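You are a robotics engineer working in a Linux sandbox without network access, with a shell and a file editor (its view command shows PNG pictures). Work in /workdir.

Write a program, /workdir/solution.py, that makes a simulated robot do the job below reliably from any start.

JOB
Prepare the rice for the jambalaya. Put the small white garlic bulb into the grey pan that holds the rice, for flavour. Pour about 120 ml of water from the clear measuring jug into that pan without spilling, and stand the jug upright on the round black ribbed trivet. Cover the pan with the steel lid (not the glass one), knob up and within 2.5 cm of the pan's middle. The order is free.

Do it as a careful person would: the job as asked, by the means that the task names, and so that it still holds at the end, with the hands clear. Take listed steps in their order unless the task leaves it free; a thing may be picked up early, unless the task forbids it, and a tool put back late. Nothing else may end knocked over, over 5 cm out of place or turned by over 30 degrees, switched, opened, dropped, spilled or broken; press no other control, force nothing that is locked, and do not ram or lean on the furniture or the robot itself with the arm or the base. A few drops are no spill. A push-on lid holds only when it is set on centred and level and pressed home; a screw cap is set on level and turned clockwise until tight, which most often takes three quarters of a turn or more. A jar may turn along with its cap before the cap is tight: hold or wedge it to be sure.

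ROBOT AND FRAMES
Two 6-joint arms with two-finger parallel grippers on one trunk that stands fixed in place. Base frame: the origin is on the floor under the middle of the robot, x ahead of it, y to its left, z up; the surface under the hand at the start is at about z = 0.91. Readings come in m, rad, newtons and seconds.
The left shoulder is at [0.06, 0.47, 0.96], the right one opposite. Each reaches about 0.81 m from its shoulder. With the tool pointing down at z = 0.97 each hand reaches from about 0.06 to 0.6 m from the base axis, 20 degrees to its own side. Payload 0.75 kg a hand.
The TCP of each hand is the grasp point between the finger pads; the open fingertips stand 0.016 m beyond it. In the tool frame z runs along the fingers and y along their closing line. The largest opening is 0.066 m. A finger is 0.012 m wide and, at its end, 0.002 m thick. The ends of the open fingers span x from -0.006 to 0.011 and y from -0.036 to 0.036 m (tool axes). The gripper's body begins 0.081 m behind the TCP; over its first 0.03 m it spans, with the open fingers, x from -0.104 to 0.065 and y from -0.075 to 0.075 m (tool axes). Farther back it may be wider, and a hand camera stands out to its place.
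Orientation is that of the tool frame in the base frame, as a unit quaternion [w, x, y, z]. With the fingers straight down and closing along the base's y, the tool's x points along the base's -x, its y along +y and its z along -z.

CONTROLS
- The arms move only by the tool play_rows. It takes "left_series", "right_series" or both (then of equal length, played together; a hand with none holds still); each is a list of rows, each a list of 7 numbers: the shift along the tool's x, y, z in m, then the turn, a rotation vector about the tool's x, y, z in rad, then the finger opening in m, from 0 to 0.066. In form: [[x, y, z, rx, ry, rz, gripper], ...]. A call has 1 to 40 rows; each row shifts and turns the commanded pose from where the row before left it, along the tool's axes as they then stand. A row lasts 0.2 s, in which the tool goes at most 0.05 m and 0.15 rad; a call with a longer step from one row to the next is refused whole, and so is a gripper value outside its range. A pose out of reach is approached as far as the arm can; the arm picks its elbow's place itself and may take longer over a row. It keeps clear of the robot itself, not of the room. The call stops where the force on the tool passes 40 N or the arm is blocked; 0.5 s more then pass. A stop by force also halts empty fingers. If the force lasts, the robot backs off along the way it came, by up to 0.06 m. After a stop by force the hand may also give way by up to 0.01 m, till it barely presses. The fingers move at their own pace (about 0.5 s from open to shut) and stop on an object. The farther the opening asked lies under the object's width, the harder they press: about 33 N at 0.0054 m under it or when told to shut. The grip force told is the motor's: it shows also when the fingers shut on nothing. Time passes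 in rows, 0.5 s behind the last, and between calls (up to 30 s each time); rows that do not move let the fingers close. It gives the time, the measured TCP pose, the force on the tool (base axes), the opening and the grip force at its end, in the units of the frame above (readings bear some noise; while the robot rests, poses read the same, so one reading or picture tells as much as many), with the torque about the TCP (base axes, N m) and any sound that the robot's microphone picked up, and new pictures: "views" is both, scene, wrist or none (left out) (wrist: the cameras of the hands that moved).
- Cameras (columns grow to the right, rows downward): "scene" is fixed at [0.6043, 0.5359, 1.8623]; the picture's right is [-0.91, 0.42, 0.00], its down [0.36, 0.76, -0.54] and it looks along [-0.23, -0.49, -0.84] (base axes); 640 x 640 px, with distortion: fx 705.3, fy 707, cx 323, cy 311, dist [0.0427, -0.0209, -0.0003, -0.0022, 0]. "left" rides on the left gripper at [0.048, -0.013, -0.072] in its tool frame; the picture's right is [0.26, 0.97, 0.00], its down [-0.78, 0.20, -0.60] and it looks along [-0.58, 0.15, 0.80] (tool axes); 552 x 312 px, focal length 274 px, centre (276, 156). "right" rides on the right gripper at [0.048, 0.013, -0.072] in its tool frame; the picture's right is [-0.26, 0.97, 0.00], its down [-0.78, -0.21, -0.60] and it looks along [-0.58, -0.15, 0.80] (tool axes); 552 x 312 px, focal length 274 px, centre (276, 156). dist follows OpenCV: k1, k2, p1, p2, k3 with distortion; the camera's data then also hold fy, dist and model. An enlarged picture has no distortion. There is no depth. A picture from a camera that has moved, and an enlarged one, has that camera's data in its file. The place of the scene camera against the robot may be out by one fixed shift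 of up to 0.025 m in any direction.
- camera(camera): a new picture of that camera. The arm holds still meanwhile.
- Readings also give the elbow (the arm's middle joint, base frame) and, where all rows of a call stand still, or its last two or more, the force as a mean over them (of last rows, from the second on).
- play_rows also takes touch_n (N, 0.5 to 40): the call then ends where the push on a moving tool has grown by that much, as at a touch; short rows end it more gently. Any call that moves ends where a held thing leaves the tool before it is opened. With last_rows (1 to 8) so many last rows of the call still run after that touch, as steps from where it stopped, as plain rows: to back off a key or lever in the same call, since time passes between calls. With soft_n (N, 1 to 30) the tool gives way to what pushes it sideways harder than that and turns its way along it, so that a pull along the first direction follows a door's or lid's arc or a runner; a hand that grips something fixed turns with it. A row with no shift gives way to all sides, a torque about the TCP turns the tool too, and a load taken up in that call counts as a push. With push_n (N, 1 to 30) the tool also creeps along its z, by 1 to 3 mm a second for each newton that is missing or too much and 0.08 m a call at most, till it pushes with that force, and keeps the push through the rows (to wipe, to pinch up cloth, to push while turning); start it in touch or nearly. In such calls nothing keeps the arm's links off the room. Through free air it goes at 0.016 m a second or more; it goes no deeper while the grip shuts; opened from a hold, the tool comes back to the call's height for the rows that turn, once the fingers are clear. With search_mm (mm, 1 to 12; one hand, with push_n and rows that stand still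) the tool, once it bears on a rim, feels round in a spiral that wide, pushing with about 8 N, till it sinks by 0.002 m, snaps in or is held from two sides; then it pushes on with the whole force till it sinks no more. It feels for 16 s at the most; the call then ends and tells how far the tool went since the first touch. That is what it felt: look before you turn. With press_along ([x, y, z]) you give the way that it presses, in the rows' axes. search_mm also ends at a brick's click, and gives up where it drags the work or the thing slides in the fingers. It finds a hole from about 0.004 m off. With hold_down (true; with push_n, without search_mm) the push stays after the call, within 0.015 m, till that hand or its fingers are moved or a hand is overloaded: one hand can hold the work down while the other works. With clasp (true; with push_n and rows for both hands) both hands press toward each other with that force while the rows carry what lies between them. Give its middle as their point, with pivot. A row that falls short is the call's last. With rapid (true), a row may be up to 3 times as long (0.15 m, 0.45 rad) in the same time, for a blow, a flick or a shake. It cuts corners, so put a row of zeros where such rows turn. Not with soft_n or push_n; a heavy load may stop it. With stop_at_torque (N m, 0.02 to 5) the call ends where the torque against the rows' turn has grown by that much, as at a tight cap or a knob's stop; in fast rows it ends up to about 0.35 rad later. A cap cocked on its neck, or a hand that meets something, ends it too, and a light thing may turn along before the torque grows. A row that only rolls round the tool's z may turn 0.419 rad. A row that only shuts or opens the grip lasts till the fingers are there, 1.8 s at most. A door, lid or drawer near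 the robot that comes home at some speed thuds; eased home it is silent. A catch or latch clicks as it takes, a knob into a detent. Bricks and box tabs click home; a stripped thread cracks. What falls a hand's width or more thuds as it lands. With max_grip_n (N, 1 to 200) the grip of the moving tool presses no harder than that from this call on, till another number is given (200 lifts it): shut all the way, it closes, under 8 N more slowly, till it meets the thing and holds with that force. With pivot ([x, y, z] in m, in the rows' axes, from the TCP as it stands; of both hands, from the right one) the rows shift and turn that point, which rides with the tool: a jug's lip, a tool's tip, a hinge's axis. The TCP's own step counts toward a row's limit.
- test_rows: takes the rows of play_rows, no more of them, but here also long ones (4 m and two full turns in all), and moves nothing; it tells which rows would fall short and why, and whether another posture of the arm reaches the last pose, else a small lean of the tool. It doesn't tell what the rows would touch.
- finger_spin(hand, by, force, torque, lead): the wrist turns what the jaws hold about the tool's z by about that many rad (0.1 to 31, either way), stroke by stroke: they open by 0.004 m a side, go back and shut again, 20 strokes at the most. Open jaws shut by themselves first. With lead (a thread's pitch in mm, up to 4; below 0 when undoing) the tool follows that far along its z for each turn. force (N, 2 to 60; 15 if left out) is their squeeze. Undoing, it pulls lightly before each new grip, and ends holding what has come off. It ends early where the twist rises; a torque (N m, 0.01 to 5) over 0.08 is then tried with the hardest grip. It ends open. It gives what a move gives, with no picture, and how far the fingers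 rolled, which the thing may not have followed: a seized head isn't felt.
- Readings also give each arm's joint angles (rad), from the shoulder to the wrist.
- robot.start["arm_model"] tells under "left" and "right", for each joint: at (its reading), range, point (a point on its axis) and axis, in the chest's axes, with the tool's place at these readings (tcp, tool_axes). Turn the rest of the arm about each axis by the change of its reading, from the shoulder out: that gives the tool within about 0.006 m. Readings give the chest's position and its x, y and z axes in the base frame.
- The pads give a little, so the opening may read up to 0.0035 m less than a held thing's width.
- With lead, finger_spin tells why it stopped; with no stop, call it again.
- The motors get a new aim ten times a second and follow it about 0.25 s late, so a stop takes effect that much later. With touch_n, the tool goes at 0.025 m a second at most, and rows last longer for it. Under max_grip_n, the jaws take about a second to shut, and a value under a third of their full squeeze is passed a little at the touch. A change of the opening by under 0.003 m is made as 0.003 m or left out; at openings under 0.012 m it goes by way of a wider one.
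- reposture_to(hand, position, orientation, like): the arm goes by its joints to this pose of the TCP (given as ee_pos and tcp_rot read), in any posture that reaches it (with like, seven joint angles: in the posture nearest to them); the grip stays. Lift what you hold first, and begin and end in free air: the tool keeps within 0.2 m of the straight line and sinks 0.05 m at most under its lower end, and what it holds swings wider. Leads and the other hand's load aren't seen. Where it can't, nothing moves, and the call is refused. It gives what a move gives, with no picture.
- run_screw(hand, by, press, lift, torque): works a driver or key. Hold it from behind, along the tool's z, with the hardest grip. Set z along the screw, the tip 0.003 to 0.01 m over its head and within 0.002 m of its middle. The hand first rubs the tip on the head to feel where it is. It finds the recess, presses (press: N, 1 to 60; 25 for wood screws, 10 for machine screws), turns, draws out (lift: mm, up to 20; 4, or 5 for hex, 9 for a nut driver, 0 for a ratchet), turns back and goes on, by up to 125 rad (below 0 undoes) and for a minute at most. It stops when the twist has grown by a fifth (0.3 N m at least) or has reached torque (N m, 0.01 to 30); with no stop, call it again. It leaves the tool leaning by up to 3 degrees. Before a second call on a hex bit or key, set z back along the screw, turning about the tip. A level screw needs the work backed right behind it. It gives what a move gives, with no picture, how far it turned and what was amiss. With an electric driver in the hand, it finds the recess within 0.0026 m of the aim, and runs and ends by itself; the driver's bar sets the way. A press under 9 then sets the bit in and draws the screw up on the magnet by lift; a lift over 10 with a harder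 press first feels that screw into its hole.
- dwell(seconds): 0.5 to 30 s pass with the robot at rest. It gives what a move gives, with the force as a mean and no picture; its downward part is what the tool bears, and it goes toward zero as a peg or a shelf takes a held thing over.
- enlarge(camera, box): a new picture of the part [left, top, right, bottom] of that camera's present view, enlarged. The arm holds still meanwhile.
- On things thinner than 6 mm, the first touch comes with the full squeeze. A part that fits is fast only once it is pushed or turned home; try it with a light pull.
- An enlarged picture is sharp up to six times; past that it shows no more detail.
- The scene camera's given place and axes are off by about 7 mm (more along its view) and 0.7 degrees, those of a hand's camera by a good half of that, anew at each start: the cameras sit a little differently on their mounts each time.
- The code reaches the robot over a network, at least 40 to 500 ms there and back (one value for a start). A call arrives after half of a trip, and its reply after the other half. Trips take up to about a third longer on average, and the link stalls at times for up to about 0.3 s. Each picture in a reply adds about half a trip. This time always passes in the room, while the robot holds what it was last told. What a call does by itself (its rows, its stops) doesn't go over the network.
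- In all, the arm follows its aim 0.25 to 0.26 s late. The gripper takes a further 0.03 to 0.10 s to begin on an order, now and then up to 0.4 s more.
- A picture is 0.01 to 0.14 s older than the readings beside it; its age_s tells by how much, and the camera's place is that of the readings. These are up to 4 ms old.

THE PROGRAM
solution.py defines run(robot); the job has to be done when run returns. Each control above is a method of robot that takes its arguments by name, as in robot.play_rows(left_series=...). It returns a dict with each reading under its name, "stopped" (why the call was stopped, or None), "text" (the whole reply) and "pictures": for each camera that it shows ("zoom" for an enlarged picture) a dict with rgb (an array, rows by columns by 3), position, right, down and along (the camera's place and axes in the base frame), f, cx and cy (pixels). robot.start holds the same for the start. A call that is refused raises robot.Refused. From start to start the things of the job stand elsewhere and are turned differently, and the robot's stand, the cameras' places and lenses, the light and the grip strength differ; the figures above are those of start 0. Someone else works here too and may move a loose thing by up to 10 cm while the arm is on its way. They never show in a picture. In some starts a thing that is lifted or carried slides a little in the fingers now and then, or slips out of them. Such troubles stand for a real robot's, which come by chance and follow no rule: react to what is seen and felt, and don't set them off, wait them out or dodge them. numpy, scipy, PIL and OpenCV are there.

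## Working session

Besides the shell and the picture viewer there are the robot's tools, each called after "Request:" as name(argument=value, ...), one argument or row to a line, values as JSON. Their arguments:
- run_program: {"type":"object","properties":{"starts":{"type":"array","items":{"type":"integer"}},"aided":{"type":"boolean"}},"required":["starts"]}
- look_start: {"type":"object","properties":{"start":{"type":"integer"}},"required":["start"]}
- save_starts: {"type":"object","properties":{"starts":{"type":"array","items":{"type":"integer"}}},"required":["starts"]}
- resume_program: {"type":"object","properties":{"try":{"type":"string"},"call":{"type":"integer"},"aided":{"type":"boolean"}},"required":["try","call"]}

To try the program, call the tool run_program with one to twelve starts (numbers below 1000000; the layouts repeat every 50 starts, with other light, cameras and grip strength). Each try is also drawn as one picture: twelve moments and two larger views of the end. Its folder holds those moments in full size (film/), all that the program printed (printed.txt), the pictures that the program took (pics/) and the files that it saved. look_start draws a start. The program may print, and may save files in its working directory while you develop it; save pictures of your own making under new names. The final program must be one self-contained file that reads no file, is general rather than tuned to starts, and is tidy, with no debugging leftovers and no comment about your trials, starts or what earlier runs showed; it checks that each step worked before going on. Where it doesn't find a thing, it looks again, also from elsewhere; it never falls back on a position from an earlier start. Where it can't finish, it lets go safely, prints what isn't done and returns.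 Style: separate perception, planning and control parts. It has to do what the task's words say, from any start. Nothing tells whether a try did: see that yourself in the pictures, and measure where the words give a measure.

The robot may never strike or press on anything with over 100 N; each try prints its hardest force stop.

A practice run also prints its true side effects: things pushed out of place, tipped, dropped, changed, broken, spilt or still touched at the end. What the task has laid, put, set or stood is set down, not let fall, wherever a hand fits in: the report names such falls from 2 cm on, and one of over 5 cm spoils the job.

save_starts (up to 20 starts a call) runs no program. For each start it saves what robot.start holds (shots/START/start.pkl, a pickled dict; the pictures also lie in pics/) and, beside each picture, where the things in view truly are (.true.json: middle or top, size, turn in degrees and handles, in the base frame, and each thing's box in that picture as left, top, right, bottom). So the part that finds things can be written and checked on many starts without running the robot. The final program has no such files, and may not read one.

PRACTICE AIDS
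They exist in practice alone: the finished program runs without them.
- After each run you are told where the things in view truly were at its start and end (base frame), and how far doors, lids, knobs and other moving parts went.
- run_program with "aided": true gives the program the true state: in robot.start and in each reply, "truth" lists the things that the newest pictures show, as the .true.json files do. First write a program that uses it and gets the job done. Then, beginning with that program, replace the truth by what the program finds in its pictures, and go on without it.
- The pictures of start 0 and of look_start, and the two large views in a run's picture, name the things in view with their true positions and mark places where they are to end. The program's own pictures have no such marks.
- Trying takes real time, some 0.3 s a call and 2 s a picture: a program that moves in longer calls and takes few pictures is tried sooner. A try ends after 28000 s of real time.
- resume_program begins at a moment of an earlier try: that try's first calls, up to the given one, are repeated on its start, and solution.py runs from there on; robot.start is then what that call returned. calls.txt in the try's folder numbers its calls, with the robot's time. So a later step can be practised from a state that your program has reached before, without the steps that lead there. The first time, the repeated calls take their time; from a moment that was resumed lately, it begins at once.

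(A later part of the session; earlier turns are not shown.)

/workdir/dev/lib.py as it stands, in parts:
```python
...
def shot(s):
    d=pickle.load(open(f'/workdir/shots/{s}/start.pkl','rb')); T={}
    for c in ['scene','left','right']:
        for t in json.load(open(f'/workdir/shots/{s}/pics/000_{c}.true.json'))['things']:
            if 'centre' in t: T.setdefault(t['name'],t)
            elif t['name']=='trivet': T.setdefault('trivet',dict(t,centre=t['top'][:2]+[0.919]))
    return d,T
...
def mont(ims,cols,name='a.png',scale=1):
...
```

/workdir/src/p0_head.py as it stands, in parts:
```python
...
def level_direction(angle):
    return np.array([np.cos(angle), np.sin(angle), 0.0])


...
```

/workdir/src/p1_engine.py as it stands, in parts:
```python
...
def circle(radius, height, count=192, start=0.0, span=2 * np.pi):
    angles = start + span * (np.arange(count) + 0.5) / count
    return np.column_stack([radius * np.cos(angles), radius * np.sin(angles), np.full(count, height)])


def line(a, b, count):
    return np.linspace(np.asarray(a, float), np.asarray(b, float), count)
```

```bash
cd /workdir && cat src/p0_head.py src/p1_engine.py
```

```text
"""Prepare the rice: water and garlic into the pan, jug onto the trivet, steel lid on the pan.

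The file has four parts: perception (outline models fitted to pictures), planning (arm
kinematics and choice of poses), control (motion of one arm) and the job itself.
Lengths are in metres, angles in radians and volumes in millilitres.
"""
from dataclasses import dataclass
from functools import lru_cache

import cv2
import numpy as np
from scipy.spatial.transform import Rotation

COUNTER = 0.91
UP = np.array([0.0, 0.0, 1.0])
rad = np.radians


class Trouble(Exception):
    """A step cannot be carried on."""


def unit(vector):
    return np.asarray(vector, float) / np.linalg.norm(vector)


def turn(rotvec):
    return cv2.Rodrigues(np.asarray(rotvec, float))[0]


def rotvec_of(rotation):
    return Rotation.from_matrix(rotation).as_rotvec()


def yawed(angle):
    return turn(UP * angle)


def level_direction(angle):
    return np.array([np.cos(angle), np.sin(angle), 0.0])


def bearing(vector):
    return np.arctan2(vector[1], vector[0])


def wrapped(angle):
    return (angle + np.pi) % (2 * np.pi) - np.pi


def level_distance(a, b):
    return np.hypot(a[0] - b[0], a[1] - b[1])


@dataclass(frozen=True)
class Pose:
    """A place and an orientation; calling it takes points from its frame to the outer one."""
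    at: np.ndarray
    axes: np.ndarray

    def __call__(self, points):
        return np.asarray(points) @ self.axes.T + self.at

    def __matmul__(self, other):
        return Pose(self(other.at), self.axes @ other.axes)

    def inverse(self):
        return Pose(-self.axes.T @ self.at, self.axes.T)

    def shifted(self, shift):
        return Pose(self.at + shift, self.axes)

    def advanced(self, distance):
        return self.shifted(self.axes[:, 2] * distance)

    def turned(self, rotation, pivot):
        return Pose(pivot + rotation @ (self.at - pivot), rotation @ self.axes)

    def towards(self, other, share):
        swing = rotvec_of(other.axes @ self.axes.T)
        return Pose(self.at + share * (other.at - self.at), turn(share * swing) @ self.axes)

    def gap_to(self, other):
        """Distance and angle to another pose."""
        return np.linalg.norm(other.at - self.at), np.linalg.norm(rotvec_of(other.axes @ self.axes.T))

    @property
    def yaw(self):
        return bearing(self.axes[:, 0])

    @property
    def tilt(self):
        return np.arccos(np.clip(self.axes[2, 2], -1, 1))


# ======================================================================================
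# Perception: pictures and outline fitting
# ======================================================================================

GROUP = 4  # neighbouring outline points that are judged together


class View:
    """One picture, with the camera that took it."""

    def __init__(self, picture, camera=None):
        self.rgb = picture["rgb"].astype(np.float32)
        self.height, self.width = self.rgb.shape[:2]
        self.camera = camera or self.reported_camera(picture)
        self.focal = np.array([picture["f"], picture.get("fy", picture["f"])])
        self.centre = np.array([picture["cx"], picture["cy"]]) - 0.5
        self.distortion = picture.get("dist")
        self.usable = np.zeros((self.height, self.width), np.float32)
        self.usable[3:-3, 3:-3] = 1
        grey = self.rgb.mean(axis=2)
        red, green, blue = np.moveaxis(self.rgb, 2, 0)
        self.layers = {"light": np.log(grey + 25),
                       "teal": (0.75 * green + 0.25 * blue - red) / (grey + 40),
                       "warm": (red - blue) / (grey + 40)}
        self.slopes = {}

    @staticmethod
    def reported_camera(picture):
        axes = np.column_stack([picture["right"], picture["down"], picture["along"]])
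        return Pose(np.array(picture["position"], float), Rotation.from_matrix(axes).as_matrix())

    def project(self, points):
        local = (points - self.camera.at) @ self.camera.axes
        flat = local[..., :2] / np.maximum(local[..., 2:], 1e-3)
        if self.distortion is not None:
            k1, k2, p1, p2, k3 = self.distortion
            x, y = np.moveaxis(np.clip(flat, -1.2, 1.2), -1, 0)
            r2 = x * x + y * y
            gain = r2 * (k1 + r2 * (k2 + r2 * k3))
            flat = flat + np.stack([x * gain + 2 * p1 * x * y + p2 * (r2 + 2 * x * x),
                                    y * gain + 2 * p2 * x * y + p1 * (r2 + 2 * y * y)], axis=-1)
        return flat * self.focal + self.centre

    def pixels_per_metre(self, point):
        return self.focal[0] / max((point - self.camera.at) @ self.camera.axes[:, 2], 0.02)

    @staticmethod
    def sample(image, pixels):
        rows = pixels.reshape(-1, pixels.shape[-2], 2).astype(np.float32)
        parts = [cv2.remap(image, rows[i:i + 30000], None, cv2.INTER_LINEAR) for i in range(0, len(rows), 30000)]
        return np.concatenate(parts).reshape(pixels.shape[:-1] + image.shape[2:])

    def shows(self, pixels):
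        return self.sample(self.usable, pixels) > 0.99

    def hide(self, points):
        """Ignore the part of the picture that a convex body covers."""
        ahead = points[(points - self.camera.at) @ self.camera.axes[:, 2] > 0.01]
        if len(ahead) > 2:
            hull = cv2.convexHull(np.clip(self.project(ahead), -5000, 5000).round().astype(np.int32))
            cv2.fillConvexPoly(self.usable, hull, 0)
            cv2.polylines(self.usable, [hull], True, 0, 7)

    def slope(self, layer, blur, pixels, normals):
        """First and second derivative of a layer across an outline, in units of the blur."""
        if (layer, blur) not in self.slopes:
            smooth = cv2.GaussianBlur(self.layers[layer], (0, 0), blur)
            dy, dx = np.gradient(smooth)
            xx = cv2.Sobel(smooth, -1, 2, 0, ksize=1)
            yy = cv2.Sobel(smooth, -1, 0, 2, ksize=1)
            self.slopes[layer, blur] = (np.dstack([dx, dy]) * (2.5 * blur),
                                        np.dstack([xx, np.gradient(dx, axis=0), yy]) * (2.5 * blur ** 2))
        first, second = (self.sample(image, pixels) for image in self.slopes[layer, blur])
        nx, ny = normals[..., 0], normals[..., 1]
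        return (first[..., 0] * nx + first[..., 1] * ny,
                second[..., 0] * nx * nx + 2 * second[..., 1] * nx * ny + second[..., 2] * ny * ny)

    def contrast(self, kind, blur, pixels, normals, pool=lambda values: values):
        """How well the picture shows an edge of this kind; 1 is just distinct."""
        step, bend = map(pool, self.slope("light", blur, pixels, normals))
        if kind == "dark inside":
            return np.maximum(step, 0) / 0.2
        if kind == "step":
            return np.abs(step) / 0.06
        if kind == "glint":
            return np.maximum(-bend, 0) / 0.03
        if kind == "glass":
            return np.hypot(step, bend) / 0.03
        if kind == "water":
            fading = -pool(self.slope("teal", blur, pixels, normals)[0])
            return np.maximum(fading / 0.02 + np.minimum(np.abs(step), 0.15) / 0.15, 0)
        fading = -pool(self.slope("warm", blur, pixels, normals)[0])
        return np.maximum(fading / 0.03 + np.minimum(np.abs(step), 0.3) / 0.2, 0)


def clarity(contrast):
    return contrast ** 2 / (1 + contrast ** 2)


def outward(pixels):
    """Normals of a pictured curve; they point out of a circle that runs anticlockwise seen from above."""
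    tangent = np.gradient(pixels, axis=-2)
    tangent /= np.linalg.norm(tangent, axis=-1, keepdims=True) + 1e-9
    return np.stack([-tangent[..., 1], tangent[..., 0]], axis=-1)


def match(view, curves, shifts, blur, stride=GROUP):
    """Mean clarity of an outline, given as (kind, points) pairs, at each of many shifts."""
    total, shown, count = 0, 0, 0
    for kind, points in curves:
        pixels = view.project(points[::stride].astype(np.float32) + shifts[:, None].astype(np.float32))
        visible = view.shows(pixels)
        total = total + (clarity(view.contrast(kind, blur, pixels, outward(pixels))) * visible).sum(axis=1)
        shown = shown + visible.sum(axis=1)
        count += pixels.shape[1]
    return total / np.maximum(shown, 0.6 * count)


def peaks(shifts, scores, apart, count):
    """The best shifts that lie apart from each other."""
    scores, found = scores.copy(), []
    for _ in range(count):
        best = np.argmax(scores)
        if scores[best] > 0:
            found.append(shifts[best])
        scores[np.linalg.norm(shifts - shifts[best], axis=1) < apart] = 0
    return found


def nearest_edges(view, kind, pixels, normals, reach, blur):
    """For each group of outline points: how far across it the best edge lies, and its clarity."""
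    across = np.arange(-np.ceil(2 * reach + 1), np.ceil(2 * reach + 1) + 0.1, 0.5 * blur)
    probes = pixels[:, None] + normals[:, None] * across[:, None]

    def pool(values):
        return values.reshape(-1, GROUP, len(across)).mean(axis=1)

    contrast = view.contrast(kind, blur, probes, normals[:, None], pool)
    visible = pool(view.shows(probes)) == 1
    left, middle, right = contrast[:, :-2], contrast[:, 1:-1], contrast[:, 2:]
    summit = (middle > left) & (middle >= right) & visible[:, 1:-1]
    merit = summit * middle / (2 + middle) * np.exp(-0.5 * (across[1:-1] / reach) ** 2)
    chosen = np.arange(len(merit)), merit.argmax(axis=1)
    left, middle, right = left[chosen], middle[chosen], right[chosen]
    fine = np.clip(0.5 * (right - left) / np.maximum(2 * middle - left - right, 1e-9), -0.5, 0.5)
    in_sight = visible[:, len(across) // 2]
    return across[1:-1][chosen[1]] + fine * 0.5 * blur, clarity(middle) * summit[chosen] * in_sight, in_sight


@dataclass
class Fit:
    values: np.ndarray
    support: np.ndarray  # per curve: the share of its visible part that lies on a clear edge
    shown: np.ndarray  # per curve: the share that is in the picture
    doubt: np.ndarray  # standard deviation of each value


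def fit_outline(views, outline, start, spread, reach, slack=1.0):
    """Move the values of outline(values, view) until its curves lie on edges of the pictures.

    spread tells how far each value is expected from start, reach how many pixels off the
    outline may begin, and slack how many pixels it may stay off for want of a perfect model.
    """
    start, spread = np.array(start, float), np.array(spread, float)
    offset = np.zeros(len(start))

    def drawn(offset):
        return [(view, kind, view.project(points))
                for view in views for kind, points in outline(start + offset * spread, view)]

    for width in [*np.geomspace(max(reach, 2), 1.5 * slack, 6), 1.5 * slack, 1.5 * slack]:
        curves = drawn(offset)
        pixels = np.concatenate([curve for _, _, curve in curves])
        normals = [outward(curve) for _, _, curve in curves]
        edges = [nearest_edges(view, kind, curve, normal, width, 2.0 if width > 5 else 1.0)
                 for (view, kind, curve), normal in zip(curves, normals)]
        gaps, weights, _ = (np.concatenate(part) for part in zip(*edges))
        normals = np.concatenate(normals)
        moves = [np.concatenate([curve for _, _, curve in drawn(offset + 0.01 * axis)]) - pixels
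                 for axis in np.eye(len(start))]
        jacobian = np.stack([(move * normals).sum(axis=1).reshape(-1, GROUP).mean(axis=1) / 0.01
                             for move in moves], axis=1)
        step, noise = np.zeros(len(start)), 0.6 * width
        for _ in range(5):
            trust = weights / (1 + ((gaps - jacobian @ step) / noise) ** 2) ** 2 / noise ** 2
            information = jacobian.T @ (jacobian * trust[:, None]) + np.eye(len(start))
            step = np.linalg.solve(information, jacobian.T @ (trust * gaps) - offset)
        offset += step
    support = [(weight * (np.abs(gap) < 1.5 * slack)).sum() / max(seen.sum(), 1) for gap, weight, seen in edges]
    return Fit(start + offset * spread, np.array(support), np.array([seen.mean() for _, _, seen in edges]),
               np.sqrt(np.diag(np.linalg.inv(information))) * spread)


def circle(radius, height, count=192, start=0.0, span=2 * np.pi):
    angles = start + span * (np.arange(count) + 0.5) / count
    return np.column_stack([radius * np.cos(angles), radius * np.sin(angles), np.full(count, height)])


def line(a, b, count):
    return np.linspace(np.asarray(a, float), np.asarray(b, float), count)
```

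```bash
cd /workdir && cat dev/base0.py dev/e6.py dev/lib.py dev/fing.py dev/mont.py
```

```text
import numpy as np, pickle, cv2
from scipy.spatial.transform import Rotation as Rot
np.set_printoptions(precision=4,suppress=True,linewidth=200)
def quat2R(q): return Rot.from_quat([q[1],q[2],q[3],q[0]]).as_matrix()
def R2quat(R):
    x,y,z,w=Rot.from_matrix(R).as_quat(); return [float(w),float(x),float(y),float(z)]
def Rz(a): return Rot.from_rotvec([0,0,a]).as_matrix()
def Ry(a): return Rot.from_rotvec([0,a,0]).as_matrix()
def Rx(a): return Rot.from_rotvec([a,0,0]).as_matrix()
DOWN=np.diag([-1.,1,-1])
def tool(yaw,lean=0.): return Rz(yaw)@DOWN@Ry(-lean)
def project(p,X):
    X=np.atleast_2d(X)-p['position']
    z=X@p['along']; x=X@p['right']/z; y=X@p['down']/z
    if 'dist' in p:
        k1,k2,p1,p2,k3=p['dist']; r2=x*x+y*y; g=1+r2*(k1+r2*(k2+r2*k3))
        x,y=x*g+2*p1*x*y+p2*(r2+2*x*x), y*g+p1*(r2+2*y*y)+2*p2*x*y
    return np.stack([p['f']*x+p['cx'],p.get('fy',p['f'])*y+p['cy']],1)
LOG=[]
def rec(tag,r):
    LOG.append((tag,r)); return r
def dump(): pickle.dump(LOG,open('log.pkl','wb'))
def truth(r,name):
    t=r['truth']
    if isinstance(t,dict) and 'things' in t: t=t['things']
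    for a in t:
        if a['name']==name and 'centre' in a: return a
class Arm:
    def __init__(s,robot,side):
        s.robot=robot; s.side=side; s.r=robot.start
        s.p=s.pos().copy(); s.R=s.rot(); s.g=min(0.066,s.r[side+'_gripper_width']+0.0001)
    def pos(s): return np.array(s.r[s.side+'_ee_pos'])
    def rot(s): return quat2R(s.r[s.side+'_tcp_rot'])
    def rows(s,poses,g=None,**kw):
        if g is not None: s.g=g
        rows=[]
        for p,R in poses:
            rows.append([float(v) for v in [*(s.R.T@(p-s.p)),*Rot.from_matrix(s.R.T@R).as_rotvec(),s.g]]); s.p,s.R=np.array(p),R
        for i in range(0,len(rows),40):
            k=dict(kw)
            if i+40<len(rows): k.pop('views',None)
            s.r=s.robot.play_rows(**{s.side+'_series':rows[i:i+40]},**k)
            if 'is now the measured' in s.r['text']: s.p,s.R=s.pos(),s.rot(); break
        return s.r
    def move(s,p=None,R=None,g=None,v=0.03,w=0.12,hold=0,**kw):
        p=s.p if p is None else np.array(p,float); R=s.R if R is None else R
        rv=Rot.from_matrix(s.R.T@R).as_rotvec()
        n=max(1,int(np.ceil(max(np.linalg.norm(p-s.p)/v,np.linalg.norm(rv)/w))))
        poses=[(s.p+(p-s.p)*t,s.R@Rot.from_rotvec(rv*t).as_matrix()) for t in np.arange(1,n+1)/n]
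        poses+=[poses[-1]]*hold
        return s.rows(poses,g,**kw)
    def rep(s,tag=''):
        print(tag,'t',s.r['time_s'],'cmd',s.p,'err',s.pos()-s.p,'rot err deg',np.degrees(Rot.from_matrix(s.rot()@s.R.T).as_rotvec()).round(2),'F',s.r[s.side+'_force'],'T',s.r[s.side+'_ft_torque'],'w',s.r[s.side+'_gripper_width'],s.r[s.side+'_grip_force'],'q',s.r[s.side+'_joint angles'])
def zoom(robot,cam,pic,X,half):
    u,v=project(pic,X)[0]; H,W=pic['rgb'].shape[:2]
    u=np.clip(u,half,W-half); v=np.clip(v,half,H-half)
    return robot.enlarge(camera=cam,box=[int(u-half),int(v-half),int(u-half)+2*half,int(v-half)+2*half])
L1,L2,L3,OFF=0.3059,0.3,0.1997,0.1965
LO=np.array([-3.05,-1.815,0.035,-3.05,-1.83,-3.05]); HI=np.array([3.05,1.22,3.1,3.05,2.199,3.05])
def shoulder(side): return np.array([0.06,0.47 if side=='left' else -0.47,0.96])
def fk(side,q):
    s=-1 if side=='left' else 1
    B=Rz(s*q[0]); e=shoulder(side)+B@Ry(q[1]+OFF)[:,2]*L1; F=B@Ry(q[1]+q[2]); w=e+F[:,2]*L2
    R=F@Rz(s*q[3])@Ry(q[4])@Rz(s*q[5]); return w+R[:,2]*L3,R,e,w
def ik(side,p,R):
    s=-1 if side=='left' else 1
    w=np.array(p)-R[:,2]*L3-shoulder(side); D=np.linalg.norm(w)
    if D>L1+L2-1e-4 or D<0.05: return []
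    a=np.arctan2(w[1],w[0]); r=np.hypot(w[0],w[1])
    q2=np.arctan2(r,w[2])-np.arccos((L1*L1+D*D-L2*L2)/(2*L1*D))-OFF
    q3=np.pi-np.arccos((L1*L1+L2*L2-D*D)/(2*L1*L2))+OFF
    M=(Rz(a)@Ry(q2+q3)).T@R; out=[]
    for k in (1,-1):
        q=np.array([s*a,q2,q3,s*np.arctan2(k*M[1,2],k*M[0,2]),k*np.arccos(np.clip(M[2,2],-1,1)),s*np.arctan2(k*M[2,1],-k*M[2,0])])
        if np.all(q>LO) and np.all(q<HI): out.append(q)
    return out
def q6(r,side): return np.delete(np.array(r[side+'_joint angles']),2)
def q7(q): return [float(v) for v in np.insert(q,2,0)]
def repost(A,p,R,like=None):
    sols=ik(A.side,p,R); ref=q6(A.r,A.side) if like is None else like
    q=min(sols,key=lambda q:np.abs(q-ref).sum())
    A.r=A.robot.reposture_to(hand=A.side,position=[float(v) for v in p],orientation=R2quat(R),like=q7(q)); A.p=np.array(p,float); A.R=R
    return A.r
class Rec:
    def __init__(s,robot): s.robot=robot; s.start=robot.start; s.Refused=robot.Refused; s.n=0; s.calls=[]; s.times=[]
    def __getattr__(s,name):
        def f(**kw):
            import time; t0=time.time(); r=getattr(s.robot,name)(**kw); s.n+=1; s.times.append((s.n,name,kw.get('views') or kw.get('camera'),r.get('time_s'),round(time.time()-t0,1)))
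            s.calls.append((s.n,name,kw,{k:v for k,v in r.items()}))
            extra=[l for l in r['text'].split('\n') if not l.startswith(('left_','right_','time_s','chest','left joints','right joints','stops so far','taken')) and 'of its own' not in l]
            if extra: print('  [%d %s]'%(s.n,name),extra)
            return r
        return f
    def dump(s): pickle.dump((s.start,s.calls),open('calls.pkl','wb'))
def jt(r,name='measuring jug'):
    J=truth(r,name); 
    return None if J is None else {k:v for k,v in J.items() if k not in('name','box','size')}

def js(r):
    J=truth(r,'measuring jug')
    return 'jug None' if J is None else 'jug c %s yaw %d tilt %d foot %.3f'%(J['centre'],J['yaw'],J['tilt'],J['foot_top_z'][0])
def jugframe(r):
    J=truth(r,'measuring jug'); a=np.radians(J['yaw']); d=np.array([np.cos(a),np.sin(a),0]); c=np.array(J['centre'])-0.013*d; c[2]=J['foot_top_z'][0]
    return c,a
def unit(v): v=np.array(v,float); return v/np.linalg.norm(v)
def cam_in_tool(st,side):
    p=st['pictures'][side]; R=quat2R(st[side+'_tcp_rot']); 
    return R.T@(p['position']-np.array(st[side+'_ee_pos'])),R.T@np.stack([p['right'],p['down'],p['along']],1)
def look_pose(st,side,eye,target,up=(0,0,1),dip=0.0):
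    t,C=cam_in_tool(st,side); a=unit(np.array(target)-eye); d=unit(np.array(up)-a*(a@np.array(up))); W=np.stack([np.cross(d,a),d,a],1)@Rx(-dip)
    R=Rot.from_matrix(W@C.T).as_matrix(); return np.array(eye)-R@t,R
def run(robot):
    robot=Rec(robot); st=robot.start; sc=st['pictures']['scene']
    A=Arm(robot,'right'); B=Arm(robot,'left')
    P=np.array(truth(st,'rice pan')['centre']); P[2]=1.014
    A.move([0.25,-0.38,1.16])
    c,a=jugframe(st); d=Rz(a)[:,0]
    zoom(robot,'scene',sc,c+[0,0,0.07],75)
    h=c+d*0.096+[0,0,0.095]
    R=tool(a+np.pi/2,np.radians(70)); p=h+R[:,2]*0.008; pre=p-R[:,2]*0.06
    A.move([pre[0],pre[1],max(A.p[2],pre[2])],R,g=0.028)
    A.move(pre,R,hold=1); A.move(A.p+(pre-A.pos()),hold=1,views='wrist'); A.move(A.p+p-pre,v=0.012,hold=1,views='both'); print(js(A.r))
    A.move(g=0,hold=1); A.move(hold=2,views='scene'); print('shut',A.r['right_gripper_width'],A.r['right_grip_force'],js(A.r))
    c,a=jugframe(A.r); d=Rz(a)[:,0]
    lip=A.rot().T@(c-0.0735*d+[0,0,0.145]-A.pos())
    p0=A.p.copy()
    A.move(p0+[0,0,0.08],v=0.008,hold=2,views='both'); print('lift',js(A.r)); A.rep()
    pl,Rl=look_pose(st,'left',P+[-0.17,0.17,0.16],P+[0,-0.08,0.06]); print(ik('left',pl,Rl)); B.move(pl,Rl,views='wrist'); B.rep('left')
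    ax=np.cross([0,0,1],-d)
    def pose(th):
        Rt=Rot.from_rotvec(ax*np.radians(th)).as_matrix()@R
        L=P+d*np.interp(th,[0,25,45],[0.11,0.07,0.015])+[0,0,np.interp(th,[0,25,42,60],[0.12,0.12,0.085,0.06])]
        return L-Rt@lip,Rt
    A.move(*pose(0),v=0.015)
    A.rows([pose(t) for t in np.arange(1,31,1.5)],views='scene'); print(30,js(A.r)); A.rep()
    last=30
    for th in [50,53,54,55,56,57,58,59,60,61,62]:
        A.rows([pose(t) for t in np.arange(last+0.5,th+0.01,0.5)]+[pose(th)]*8); last=th
        r=zoom(robot,'scene',sc,P+d*0.08+[0,0,0.08],110); print(th,js(r),np.degrees(Rot.from_matrix(A.rot()@A.R.T).as_rotvec()).round(2),A.pos()-A.p)
        robot.camera(camera='left')
    A.rows([pose(t) for t in np.arange(last,-5,-2.5)],views='both'); print(js(A.r))
    r=zoom(robot,'scene',sc,np.array(truth(A.r,'measuring jug')['centre']),85);robot.camera(camera='left')
    robot.dump()
import sys,glob,pickle,json,time
import numpy as np
np.set_printoptions(precision=4,suppress=True,linewidth=200)
for f in sorted(glob.glob('/workdir/src/p*.py')): exec(compile(open(f).read(),f,'exec'))
def shot(s):
    d=pickle.load(open(f'/workdir/shots/{s}/start.pkl','rb')); T={}
    for c in ['scene','left','right']:
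        for t in json.load(open(f'/workdir/shots/{s}/pics/000_{c}.true.json'))['things']:
            if 'centre' in t: T.setdefault(t['name'],t)
            elif t['name']=='trivet': T.setdefault('trivet',dict(t,centre=t['top'][:2]+[0.919]))
    return d,T
def tool_of(r,side):
    q=r[side+'_tcp_rot']; return Pose(np.array(r[side+'_ee_pos']),Rotation.from_quat([*q[1:],q[0]]).as_matrix())
def draw(view,curves,scale=1,crop=None,col=(0,0,255),im=None,every=2):
    if im is None: im=cv2.resize(view.rgb[...,::-1].astype(np.uint8),None,fx=scale,fy=scale,interpolation=cv2.INTER_CUBIC)
    for k,p in curves:
        for u,v in ((view.project(p)[::every]+0.5)*scale-0.5).round().astype(int):
            if 0<=u<im.shape[1] and 0<=v<im.shape[0]: im[v,u]=col; im[min(v+1,im.shape[0]-1),u]=col
    return im
def mont(ims,cols,name='a.png',scale=1):
    rows=[]
    for k in range(0,len(ims),cols):
        r=ims[k:k+cols]; H=max(i.shape[0] for i in r)
        rows.append(np.hstack([np.pad(i,((0,H-i.shape[0]),(0,0),(0,0))) for i in r]))
    W=max(r.shape[1] for r in rows)
    im=np.vstack([np.pad(r,((0,0),(0,W-r.shape[1]),(0,0))) for r in rows])
    if scale!=1: im=cv2.resize(im,None,fx=scale,fy=scale,interpolation=cv2.INTER_AREA)
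    cv2.imwrite('/workdir/pics/'+name,im)
exec(open('/workdir/dev/lib.py').read())
def fingers(sh,w):
    xa,xb,xc,tc,xd,ta,zt,g=sh
    out=[]
    for s in (1,-1):
        y=w/2+g
        A=[xa,s*y,zt];A2=[xa,s*(y+ta),zt];B=[xb,s*y,zt];C=[xc,s*(y+tc),-0.008];D=[xd,s*y,-0.02]
        for a,b,n in [(C,A2,48),(A,B,16),(B,D,48)]:
            p=line(a,b,n+4)[2:-2]; out.append(('dark inside',p if s>0 else p[::-1]))
    return out
sh=np.array([0.005,-0.005,0.009,0.012,-0.009,0.002,0.016,0.0])
L=pickle.load(open('runs/004_start0/log.pkl','rb'))
def toolview(r,side):
    p=r['pictures'][side]; return View(p,tool_of(r,side).inverse()@View.reported_camera(p))
vs=[]
for t,r in L:
    if t in('above2','g'): v=toolview(r,'right'); v.w=r['right_gripper_width']; vs.append(v)
vs=vs[:3]
def solve(vs,sh,sp):
    v=vs[0]; g=np.mgrid[-12:13:1.5,-12:13:1.5,-8:9:4].reshape(3,-1).T/1000
    sc=match(v,fingers(sh,v.w),g,2.0); t0=g[sc.argmax()]
    def ol(x,view): return [(k,(p-view.camera.at)@turn(x[3:6]).T+view.camera.at+x[:3]) for k,p in fingers(x[6:],view.w)]
    f=fit_outline(vs,ol,[*t0,0,0,0,*sh],[0.004]*3+[0.006]*3+list(sp),6)
    return f,ol,sc.max()
f,ol,m=solve(vs,sh,[0.002,0.002,0.004,0.006,0.004,0.001,1e-5,0.001]); print(m,f.values,f.support,f.doubt)
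mont([draw(v,ol(f.values,v),2)[100:500,200:900] for v in vs],2)
sh=f.values[6:]
for it in range(2):
  res=[]
  for s in range(0,40):
    d,T=shot(s)
    for side in('right','left'):
        v=toolview(d,side); v.w=0.066
        f,ol,m=solve([v],sh,[0.0005,0.0005,0.001,0.001,0.001,1e-5,1e-5,1e-5]); res.append([*f.values,m,f.support.min()])
  res=np.array(res); sh=np.median(res[:,6:14],0)
  print('R',res[::2].mean(0)); print('L',res[1::2].mean(0)); print(res.std(0),res[:,-2:].min(0))
import sys,cv2,numpy as np,glob
# mont.py out cols scale files...
out,cols,sc=sys.argv[1],int(sys.argv[2]),float(sys.argv[3])
ims=[cv2.imread(f) for f in sys.argv[4:]]
ims=[cv2.resize(i,None,fx=sc,fy=sc,interpolation=cv2.INTER_AREA if sc<1 else cv2.INTER_CUBIC) for i in ims]
rows=[]
for k in range(0,len(ims),cols):
    r=ims[k:k+cols]; H=max(i.shape[0] for i in r)
    rows.append(np.hstack([np.pad(i,((0,H-i.shape[0]),(0,0),(0,0))) for i in r]))
W=max(r.shape[1] for r in rows)
cv2.imwrite('/workdir/pics/'+out,np.vstack([np.pad(r,((0,0),(0,W-r.shape[1]),(0,0))) for r in rows]))
```

```bash
cd /workdir && python dev/mont.py a.png 4 0.6 shots/{0,1,2,3,5,8,11,12}/pics/000_scene.png && cat shots/0/pics/000_scene.true.json | head -c 3500 && cat tab.py
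```

```text
{"time_s": 0.0, "things": [{"name": "garlic bulb", "centre": [0.419, 0.234, 0.936], "size": [0.056, 0.056, 0.051], "yaw": 19.0, "tilt": 0, "foot_top_z": [0.91, 0.961], "box": [344, 450, 385, 489]}, {"name": "rice pan", "centre": [0.514, -0.023, 0.962], "size": [0.193, 0.193, 0.104], "yaw": 19.0, "tilt": 0, "foot_top_z": [0.91, 1.014], "box": [159, 266, 294, 399]}, {"name": "measuring jug", "centre": [0.374, -0.356, 0.982], "size": [0.173, 0.12, 0.145], "yaw": -111.0, "tilt": 0, "foot_top_z": [0.91, 1.055], "handles": [[0.345, -0.431, 0.99]], "box": [193, 96, 267, 210]}, {"name": "trivet", "top": [0.573, -0.296, 0.928], "size": [0.122, 0.122], "yaw": -92.0}, {"name": "steel lid", "centre": [0.601, 0.253, 0.937], "size": [0.182, 0.177, 0.054], "yaw": -112.0, "tilt": 0, "foot_top_z": [0.91, 0.964], "handles": [[0.601, 0.253, 0.957]], "box": [179, 475, 318, 617]}, {"name": "rice pan rim", "top": [0.514, -0.023, 1.014], "size": [0.02, 0.02], "yaw": 19.0}, {"name": "lid", "centre": [0.44, -0.58, 1.004], "size": [0.039, 0.039, 0.018], "yaw": 90.0, "tilt": 0, "foot_top_z": [0.995, 1.013], "box": [144, 67, 166, 89]}, {"name": "lid", "centre": [0.41, -0.65, 1.004], "size": [0.039, 0.039, 0.018], "yaw": 90.0, "tilt": 0, "foot_top_z": [0.995, 1.013], "box": [147, 41, 170, 62]}, {"name": "oregano jar", "centre": [0.44, -0.58, 0.96], "size": [0.043, 0.043, 0.1], "yaw": 90.0, "tilt": 0, "foot_top_z": [0.91, 1.01], "box": [146, 83, 176, 125]}, {"name": "paprika jar", "centre": [0.41, -0.65, 0.96], "size": [0.043, 0.043, 0.1], "yaw": 90.0, "tilt": 0, "foot_top_z": [0.91, 1.01], "box": [150, 56, 179, 97]}, {"name": "salt shaker", "centre": [0.43, -0.72, 0.954], "size": [0.042, 0.042, 0.088], "yaw": 90.0, "tilt": 0, "foot_top_z": [0.91, 0.998], "box": [130, 34, 151, 77]}, {"name":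 "pepper mill", "centre": [0.38, -0.8, 1.0], "size": [0.056, 0.056, 0.18], "yaw": 90.0, "tilt": 0, "foot_top_z": [0.91, 1.09], "box": [130, -21, 171, 48]}, {"name": "trivet", "centre": [0.573, -0.296, 0.919], "size": [0.18, 0.18, 0.018], "yaw": -92.0, "tilt": 0, "foot_top_z": [0.91, 0.928], "box": [88, 198, 196, 283]}, {"name": "onion", "centre": [0.4, 0.84, 0.949], "size": [0.074, 0.074, 0.078], "yaw": 90.0, "tilt": 0, "foot_top_z": [0.91, 0.988]}]}import json,pickle,numpy as np
names=set()
for s in range(60):
    T={}
    for c in ['scene','left','right']:
        for t in json.load(open(f'shots/{s}/pics/000_{c}.true.json'))['things']:
            if 'centre' in t: T.setdefault(t['name'],t)
            names.add(t['name'])
    d=pickle.load(open(f'shots/{s}/start.pkl','rb'))
    j=T['measuring jug'];h=np.array(j['handles'][0])-j['centre']
    f=lambda n: '%.3f,%6.3f'%tuple(T[n]['centre'][:2]) if n in T else 'None'
    p=d['pictures']['scene']
    print(s,'G',f('garlic bulb'),'P',f('rice pan'),'L',f('steel lid'),'T',f('trivet'),'J',f('measuring jug'),'yaw %4d'%j['yaw'],'%.3f'%np.hypot(*h[:2]),'z',j['foot_top_z'][0],'cam',p['position'].round(2),round(p['f']))
    if s in(0,1,2,30): print([(n,T[n]['size']) for n in ['garlic bulb','rice pan','steel lid','trivet','measuring jug']])
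print(names)
```

View /workdir/pics/a.png

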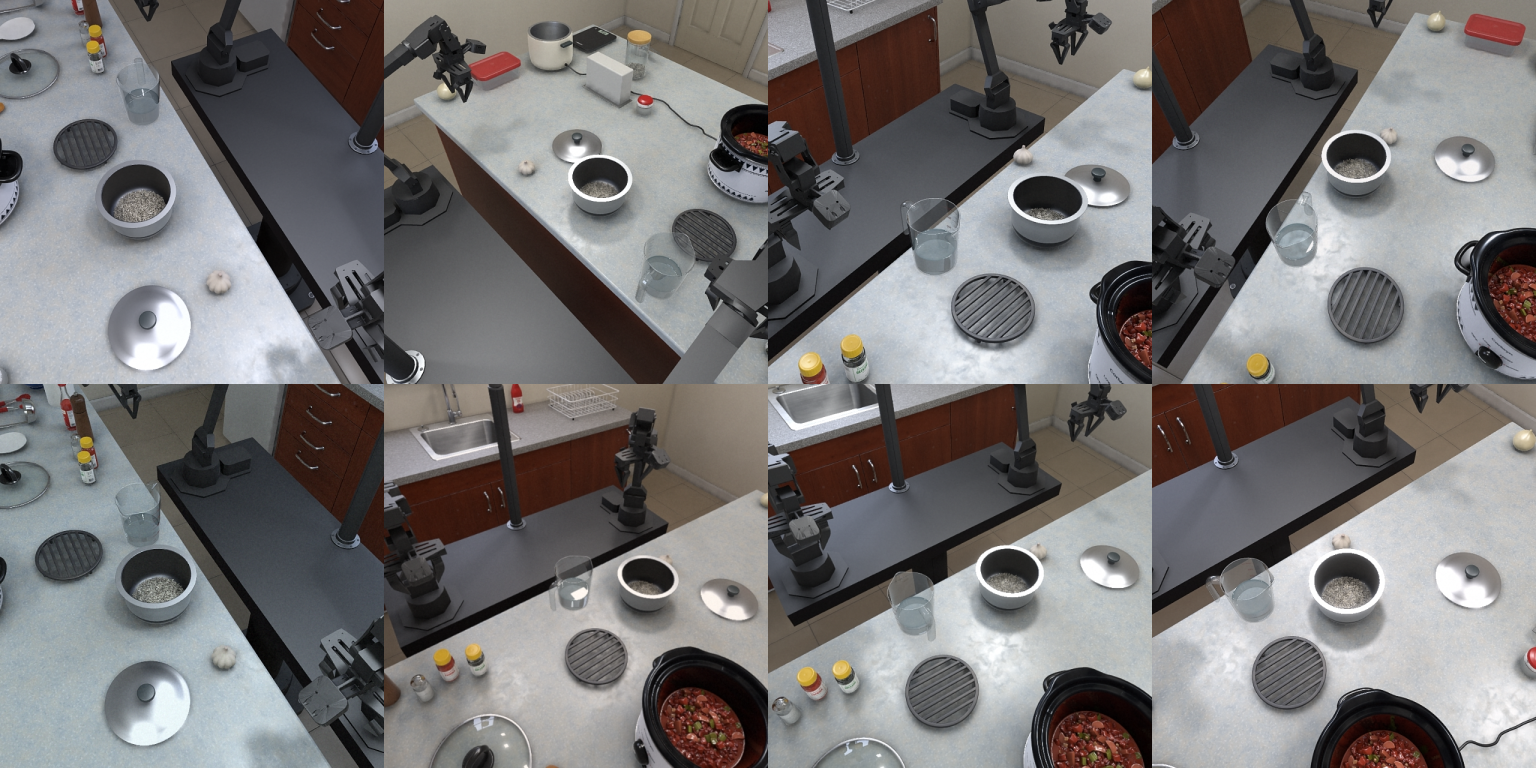

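```bash
cd /workdir && ls runs/007_start2/pics runs/007_start6/pics runs/011_start3/pics | grep png | tr '\n' ' '; python dev/mont.py a.png 4 0.6 runs/007_start2/pics/*zoom*.png runs/007_start6/pics/*zoom*.png runs/007_start24/pics/*zoom*.png
```

```text
000_left.png 000_right.png 000_scene.png 001_zoom.png 002_zoom.png 003_zoom.png 004_zoom.png 005_zoom.png 000_left.png 000_right.png 000_scene.png 001_zoom.png 002_zoom.png 003_zoom.png 004_zoom.png 000_left.png 000_right.png 000_scene.png 001_zoom.png 002_zoom.png 003_scene.png 004_left.png 009_right.png 010_zoom.png 
```

View /workdir/pics/a.png

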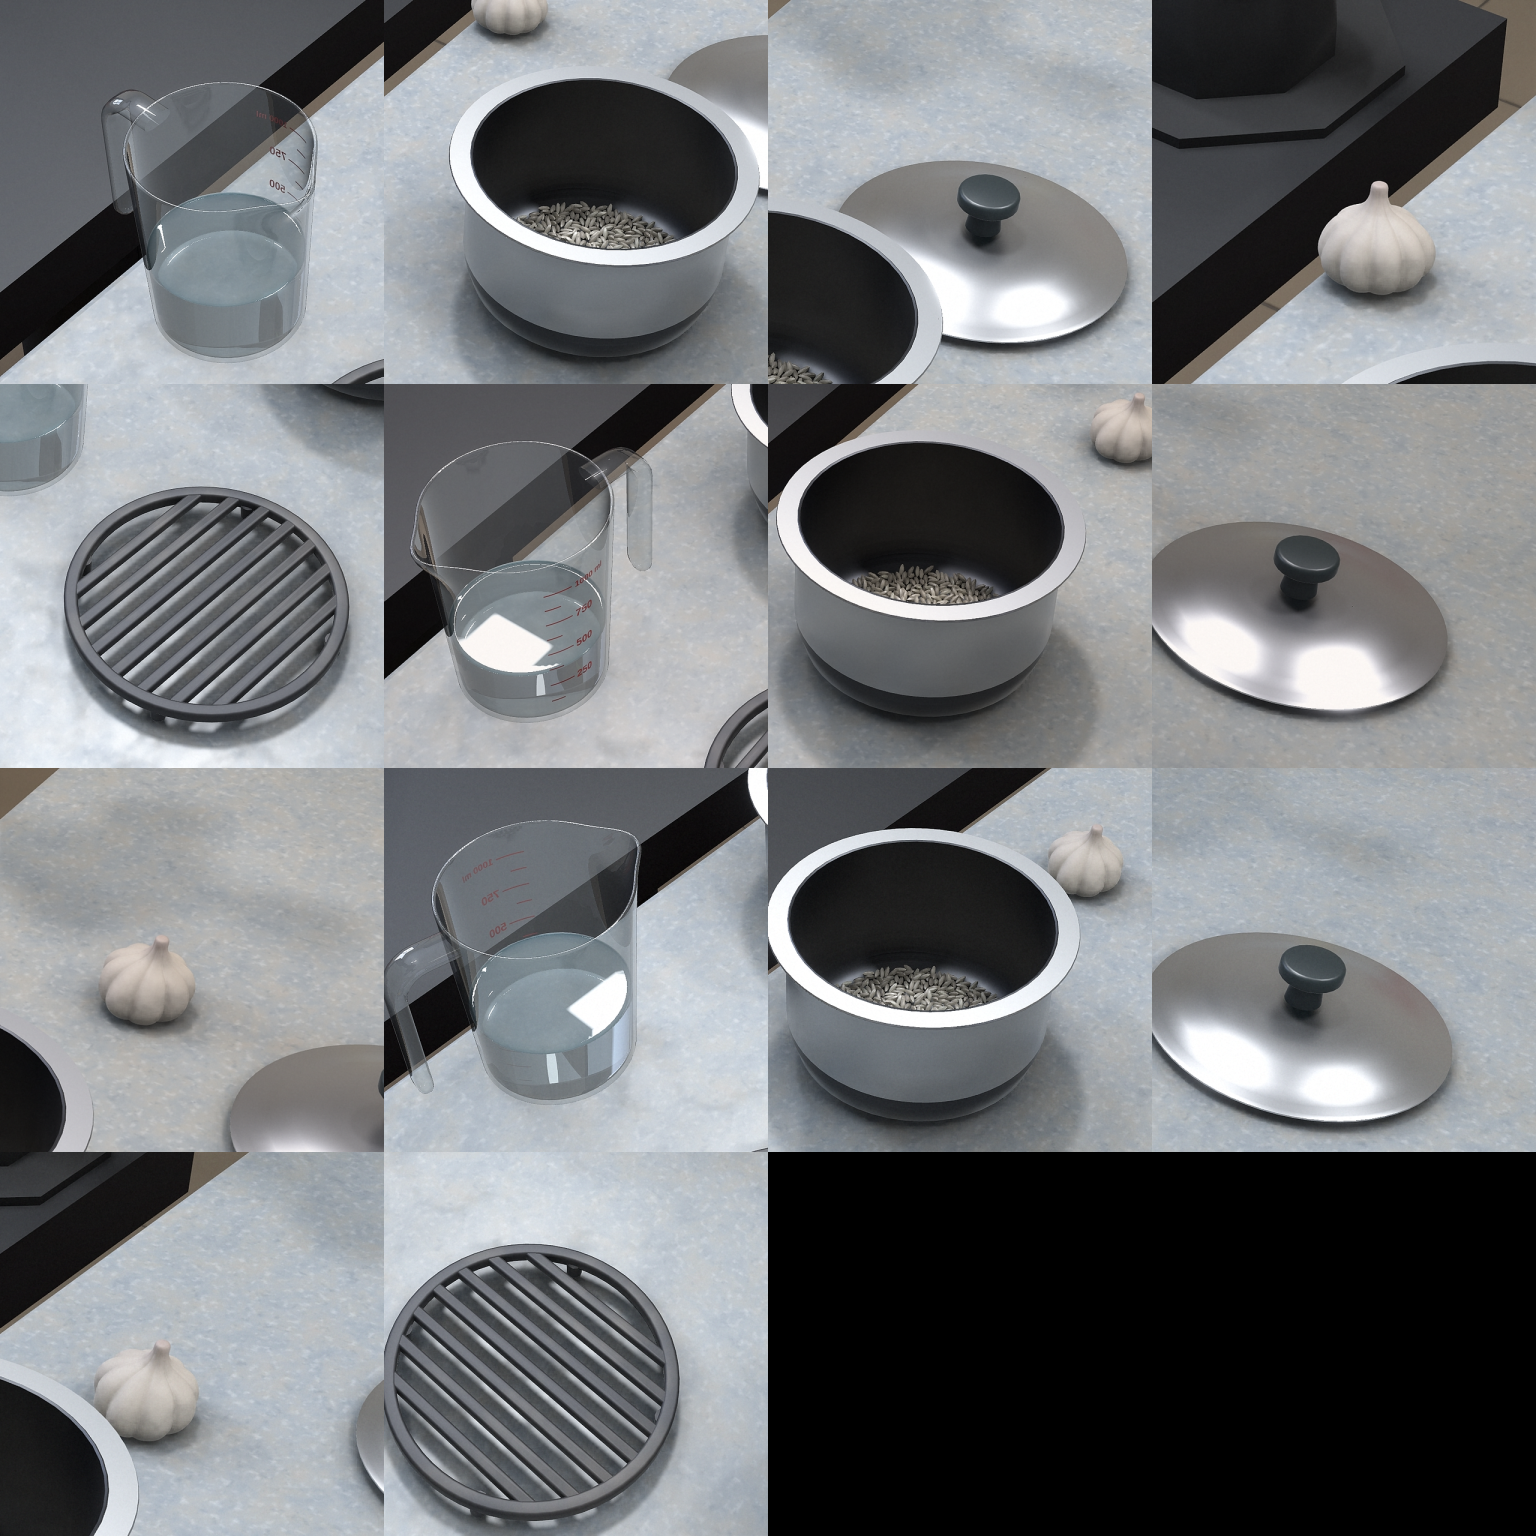

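```bash
cd /workdir && cat > dev/lay.py <<'E'
exec(open('/workdir/dev/lib.py').read())
import matplotlib
E
cat > dev/lay.py <<'E'
exec(open('/workdir/dev/lib.py').read())
ims=[]
for s in range(50):
    d,T=shot(s); im=np.full((200,300,3),255,np.uint8)
    P=lambda p:(int(150-p[1]*210),int(195-p[0]*210))
    for n,t in T.items():
        c=np.array(t['centre']); r=max(t['size'][:2])/2
        if n=='measuring jug':
            h=level_direction(rad(t['yaw'])); c=c-0.013*h; r=0.06; cv2.line(im,P(c),P(c+0.1*h),(255,0,0),2)
        col={'measuring jug':(255,0,0),'rice pan':(0,0,255),'trivet':(0,0,0),'steel lid':(0,160,0),'garlic bulb':(200,0,200)}.get(n,(150,150,150))
        cv2.circle(im,P(c),int(r*210),col,1)
    for y in(.47,-.47): cv2.circle(im,P([0.06,y]),8,(0,0,0),-1)
    cv2.putText(im,str(s),(3,15),0,0.5,(0,0,0)); im[-1]=0; im[:,-1]=0
    ims.append(im)
mont(ims,6)
E
python dev/lay.py
```

```text
(no output)
```

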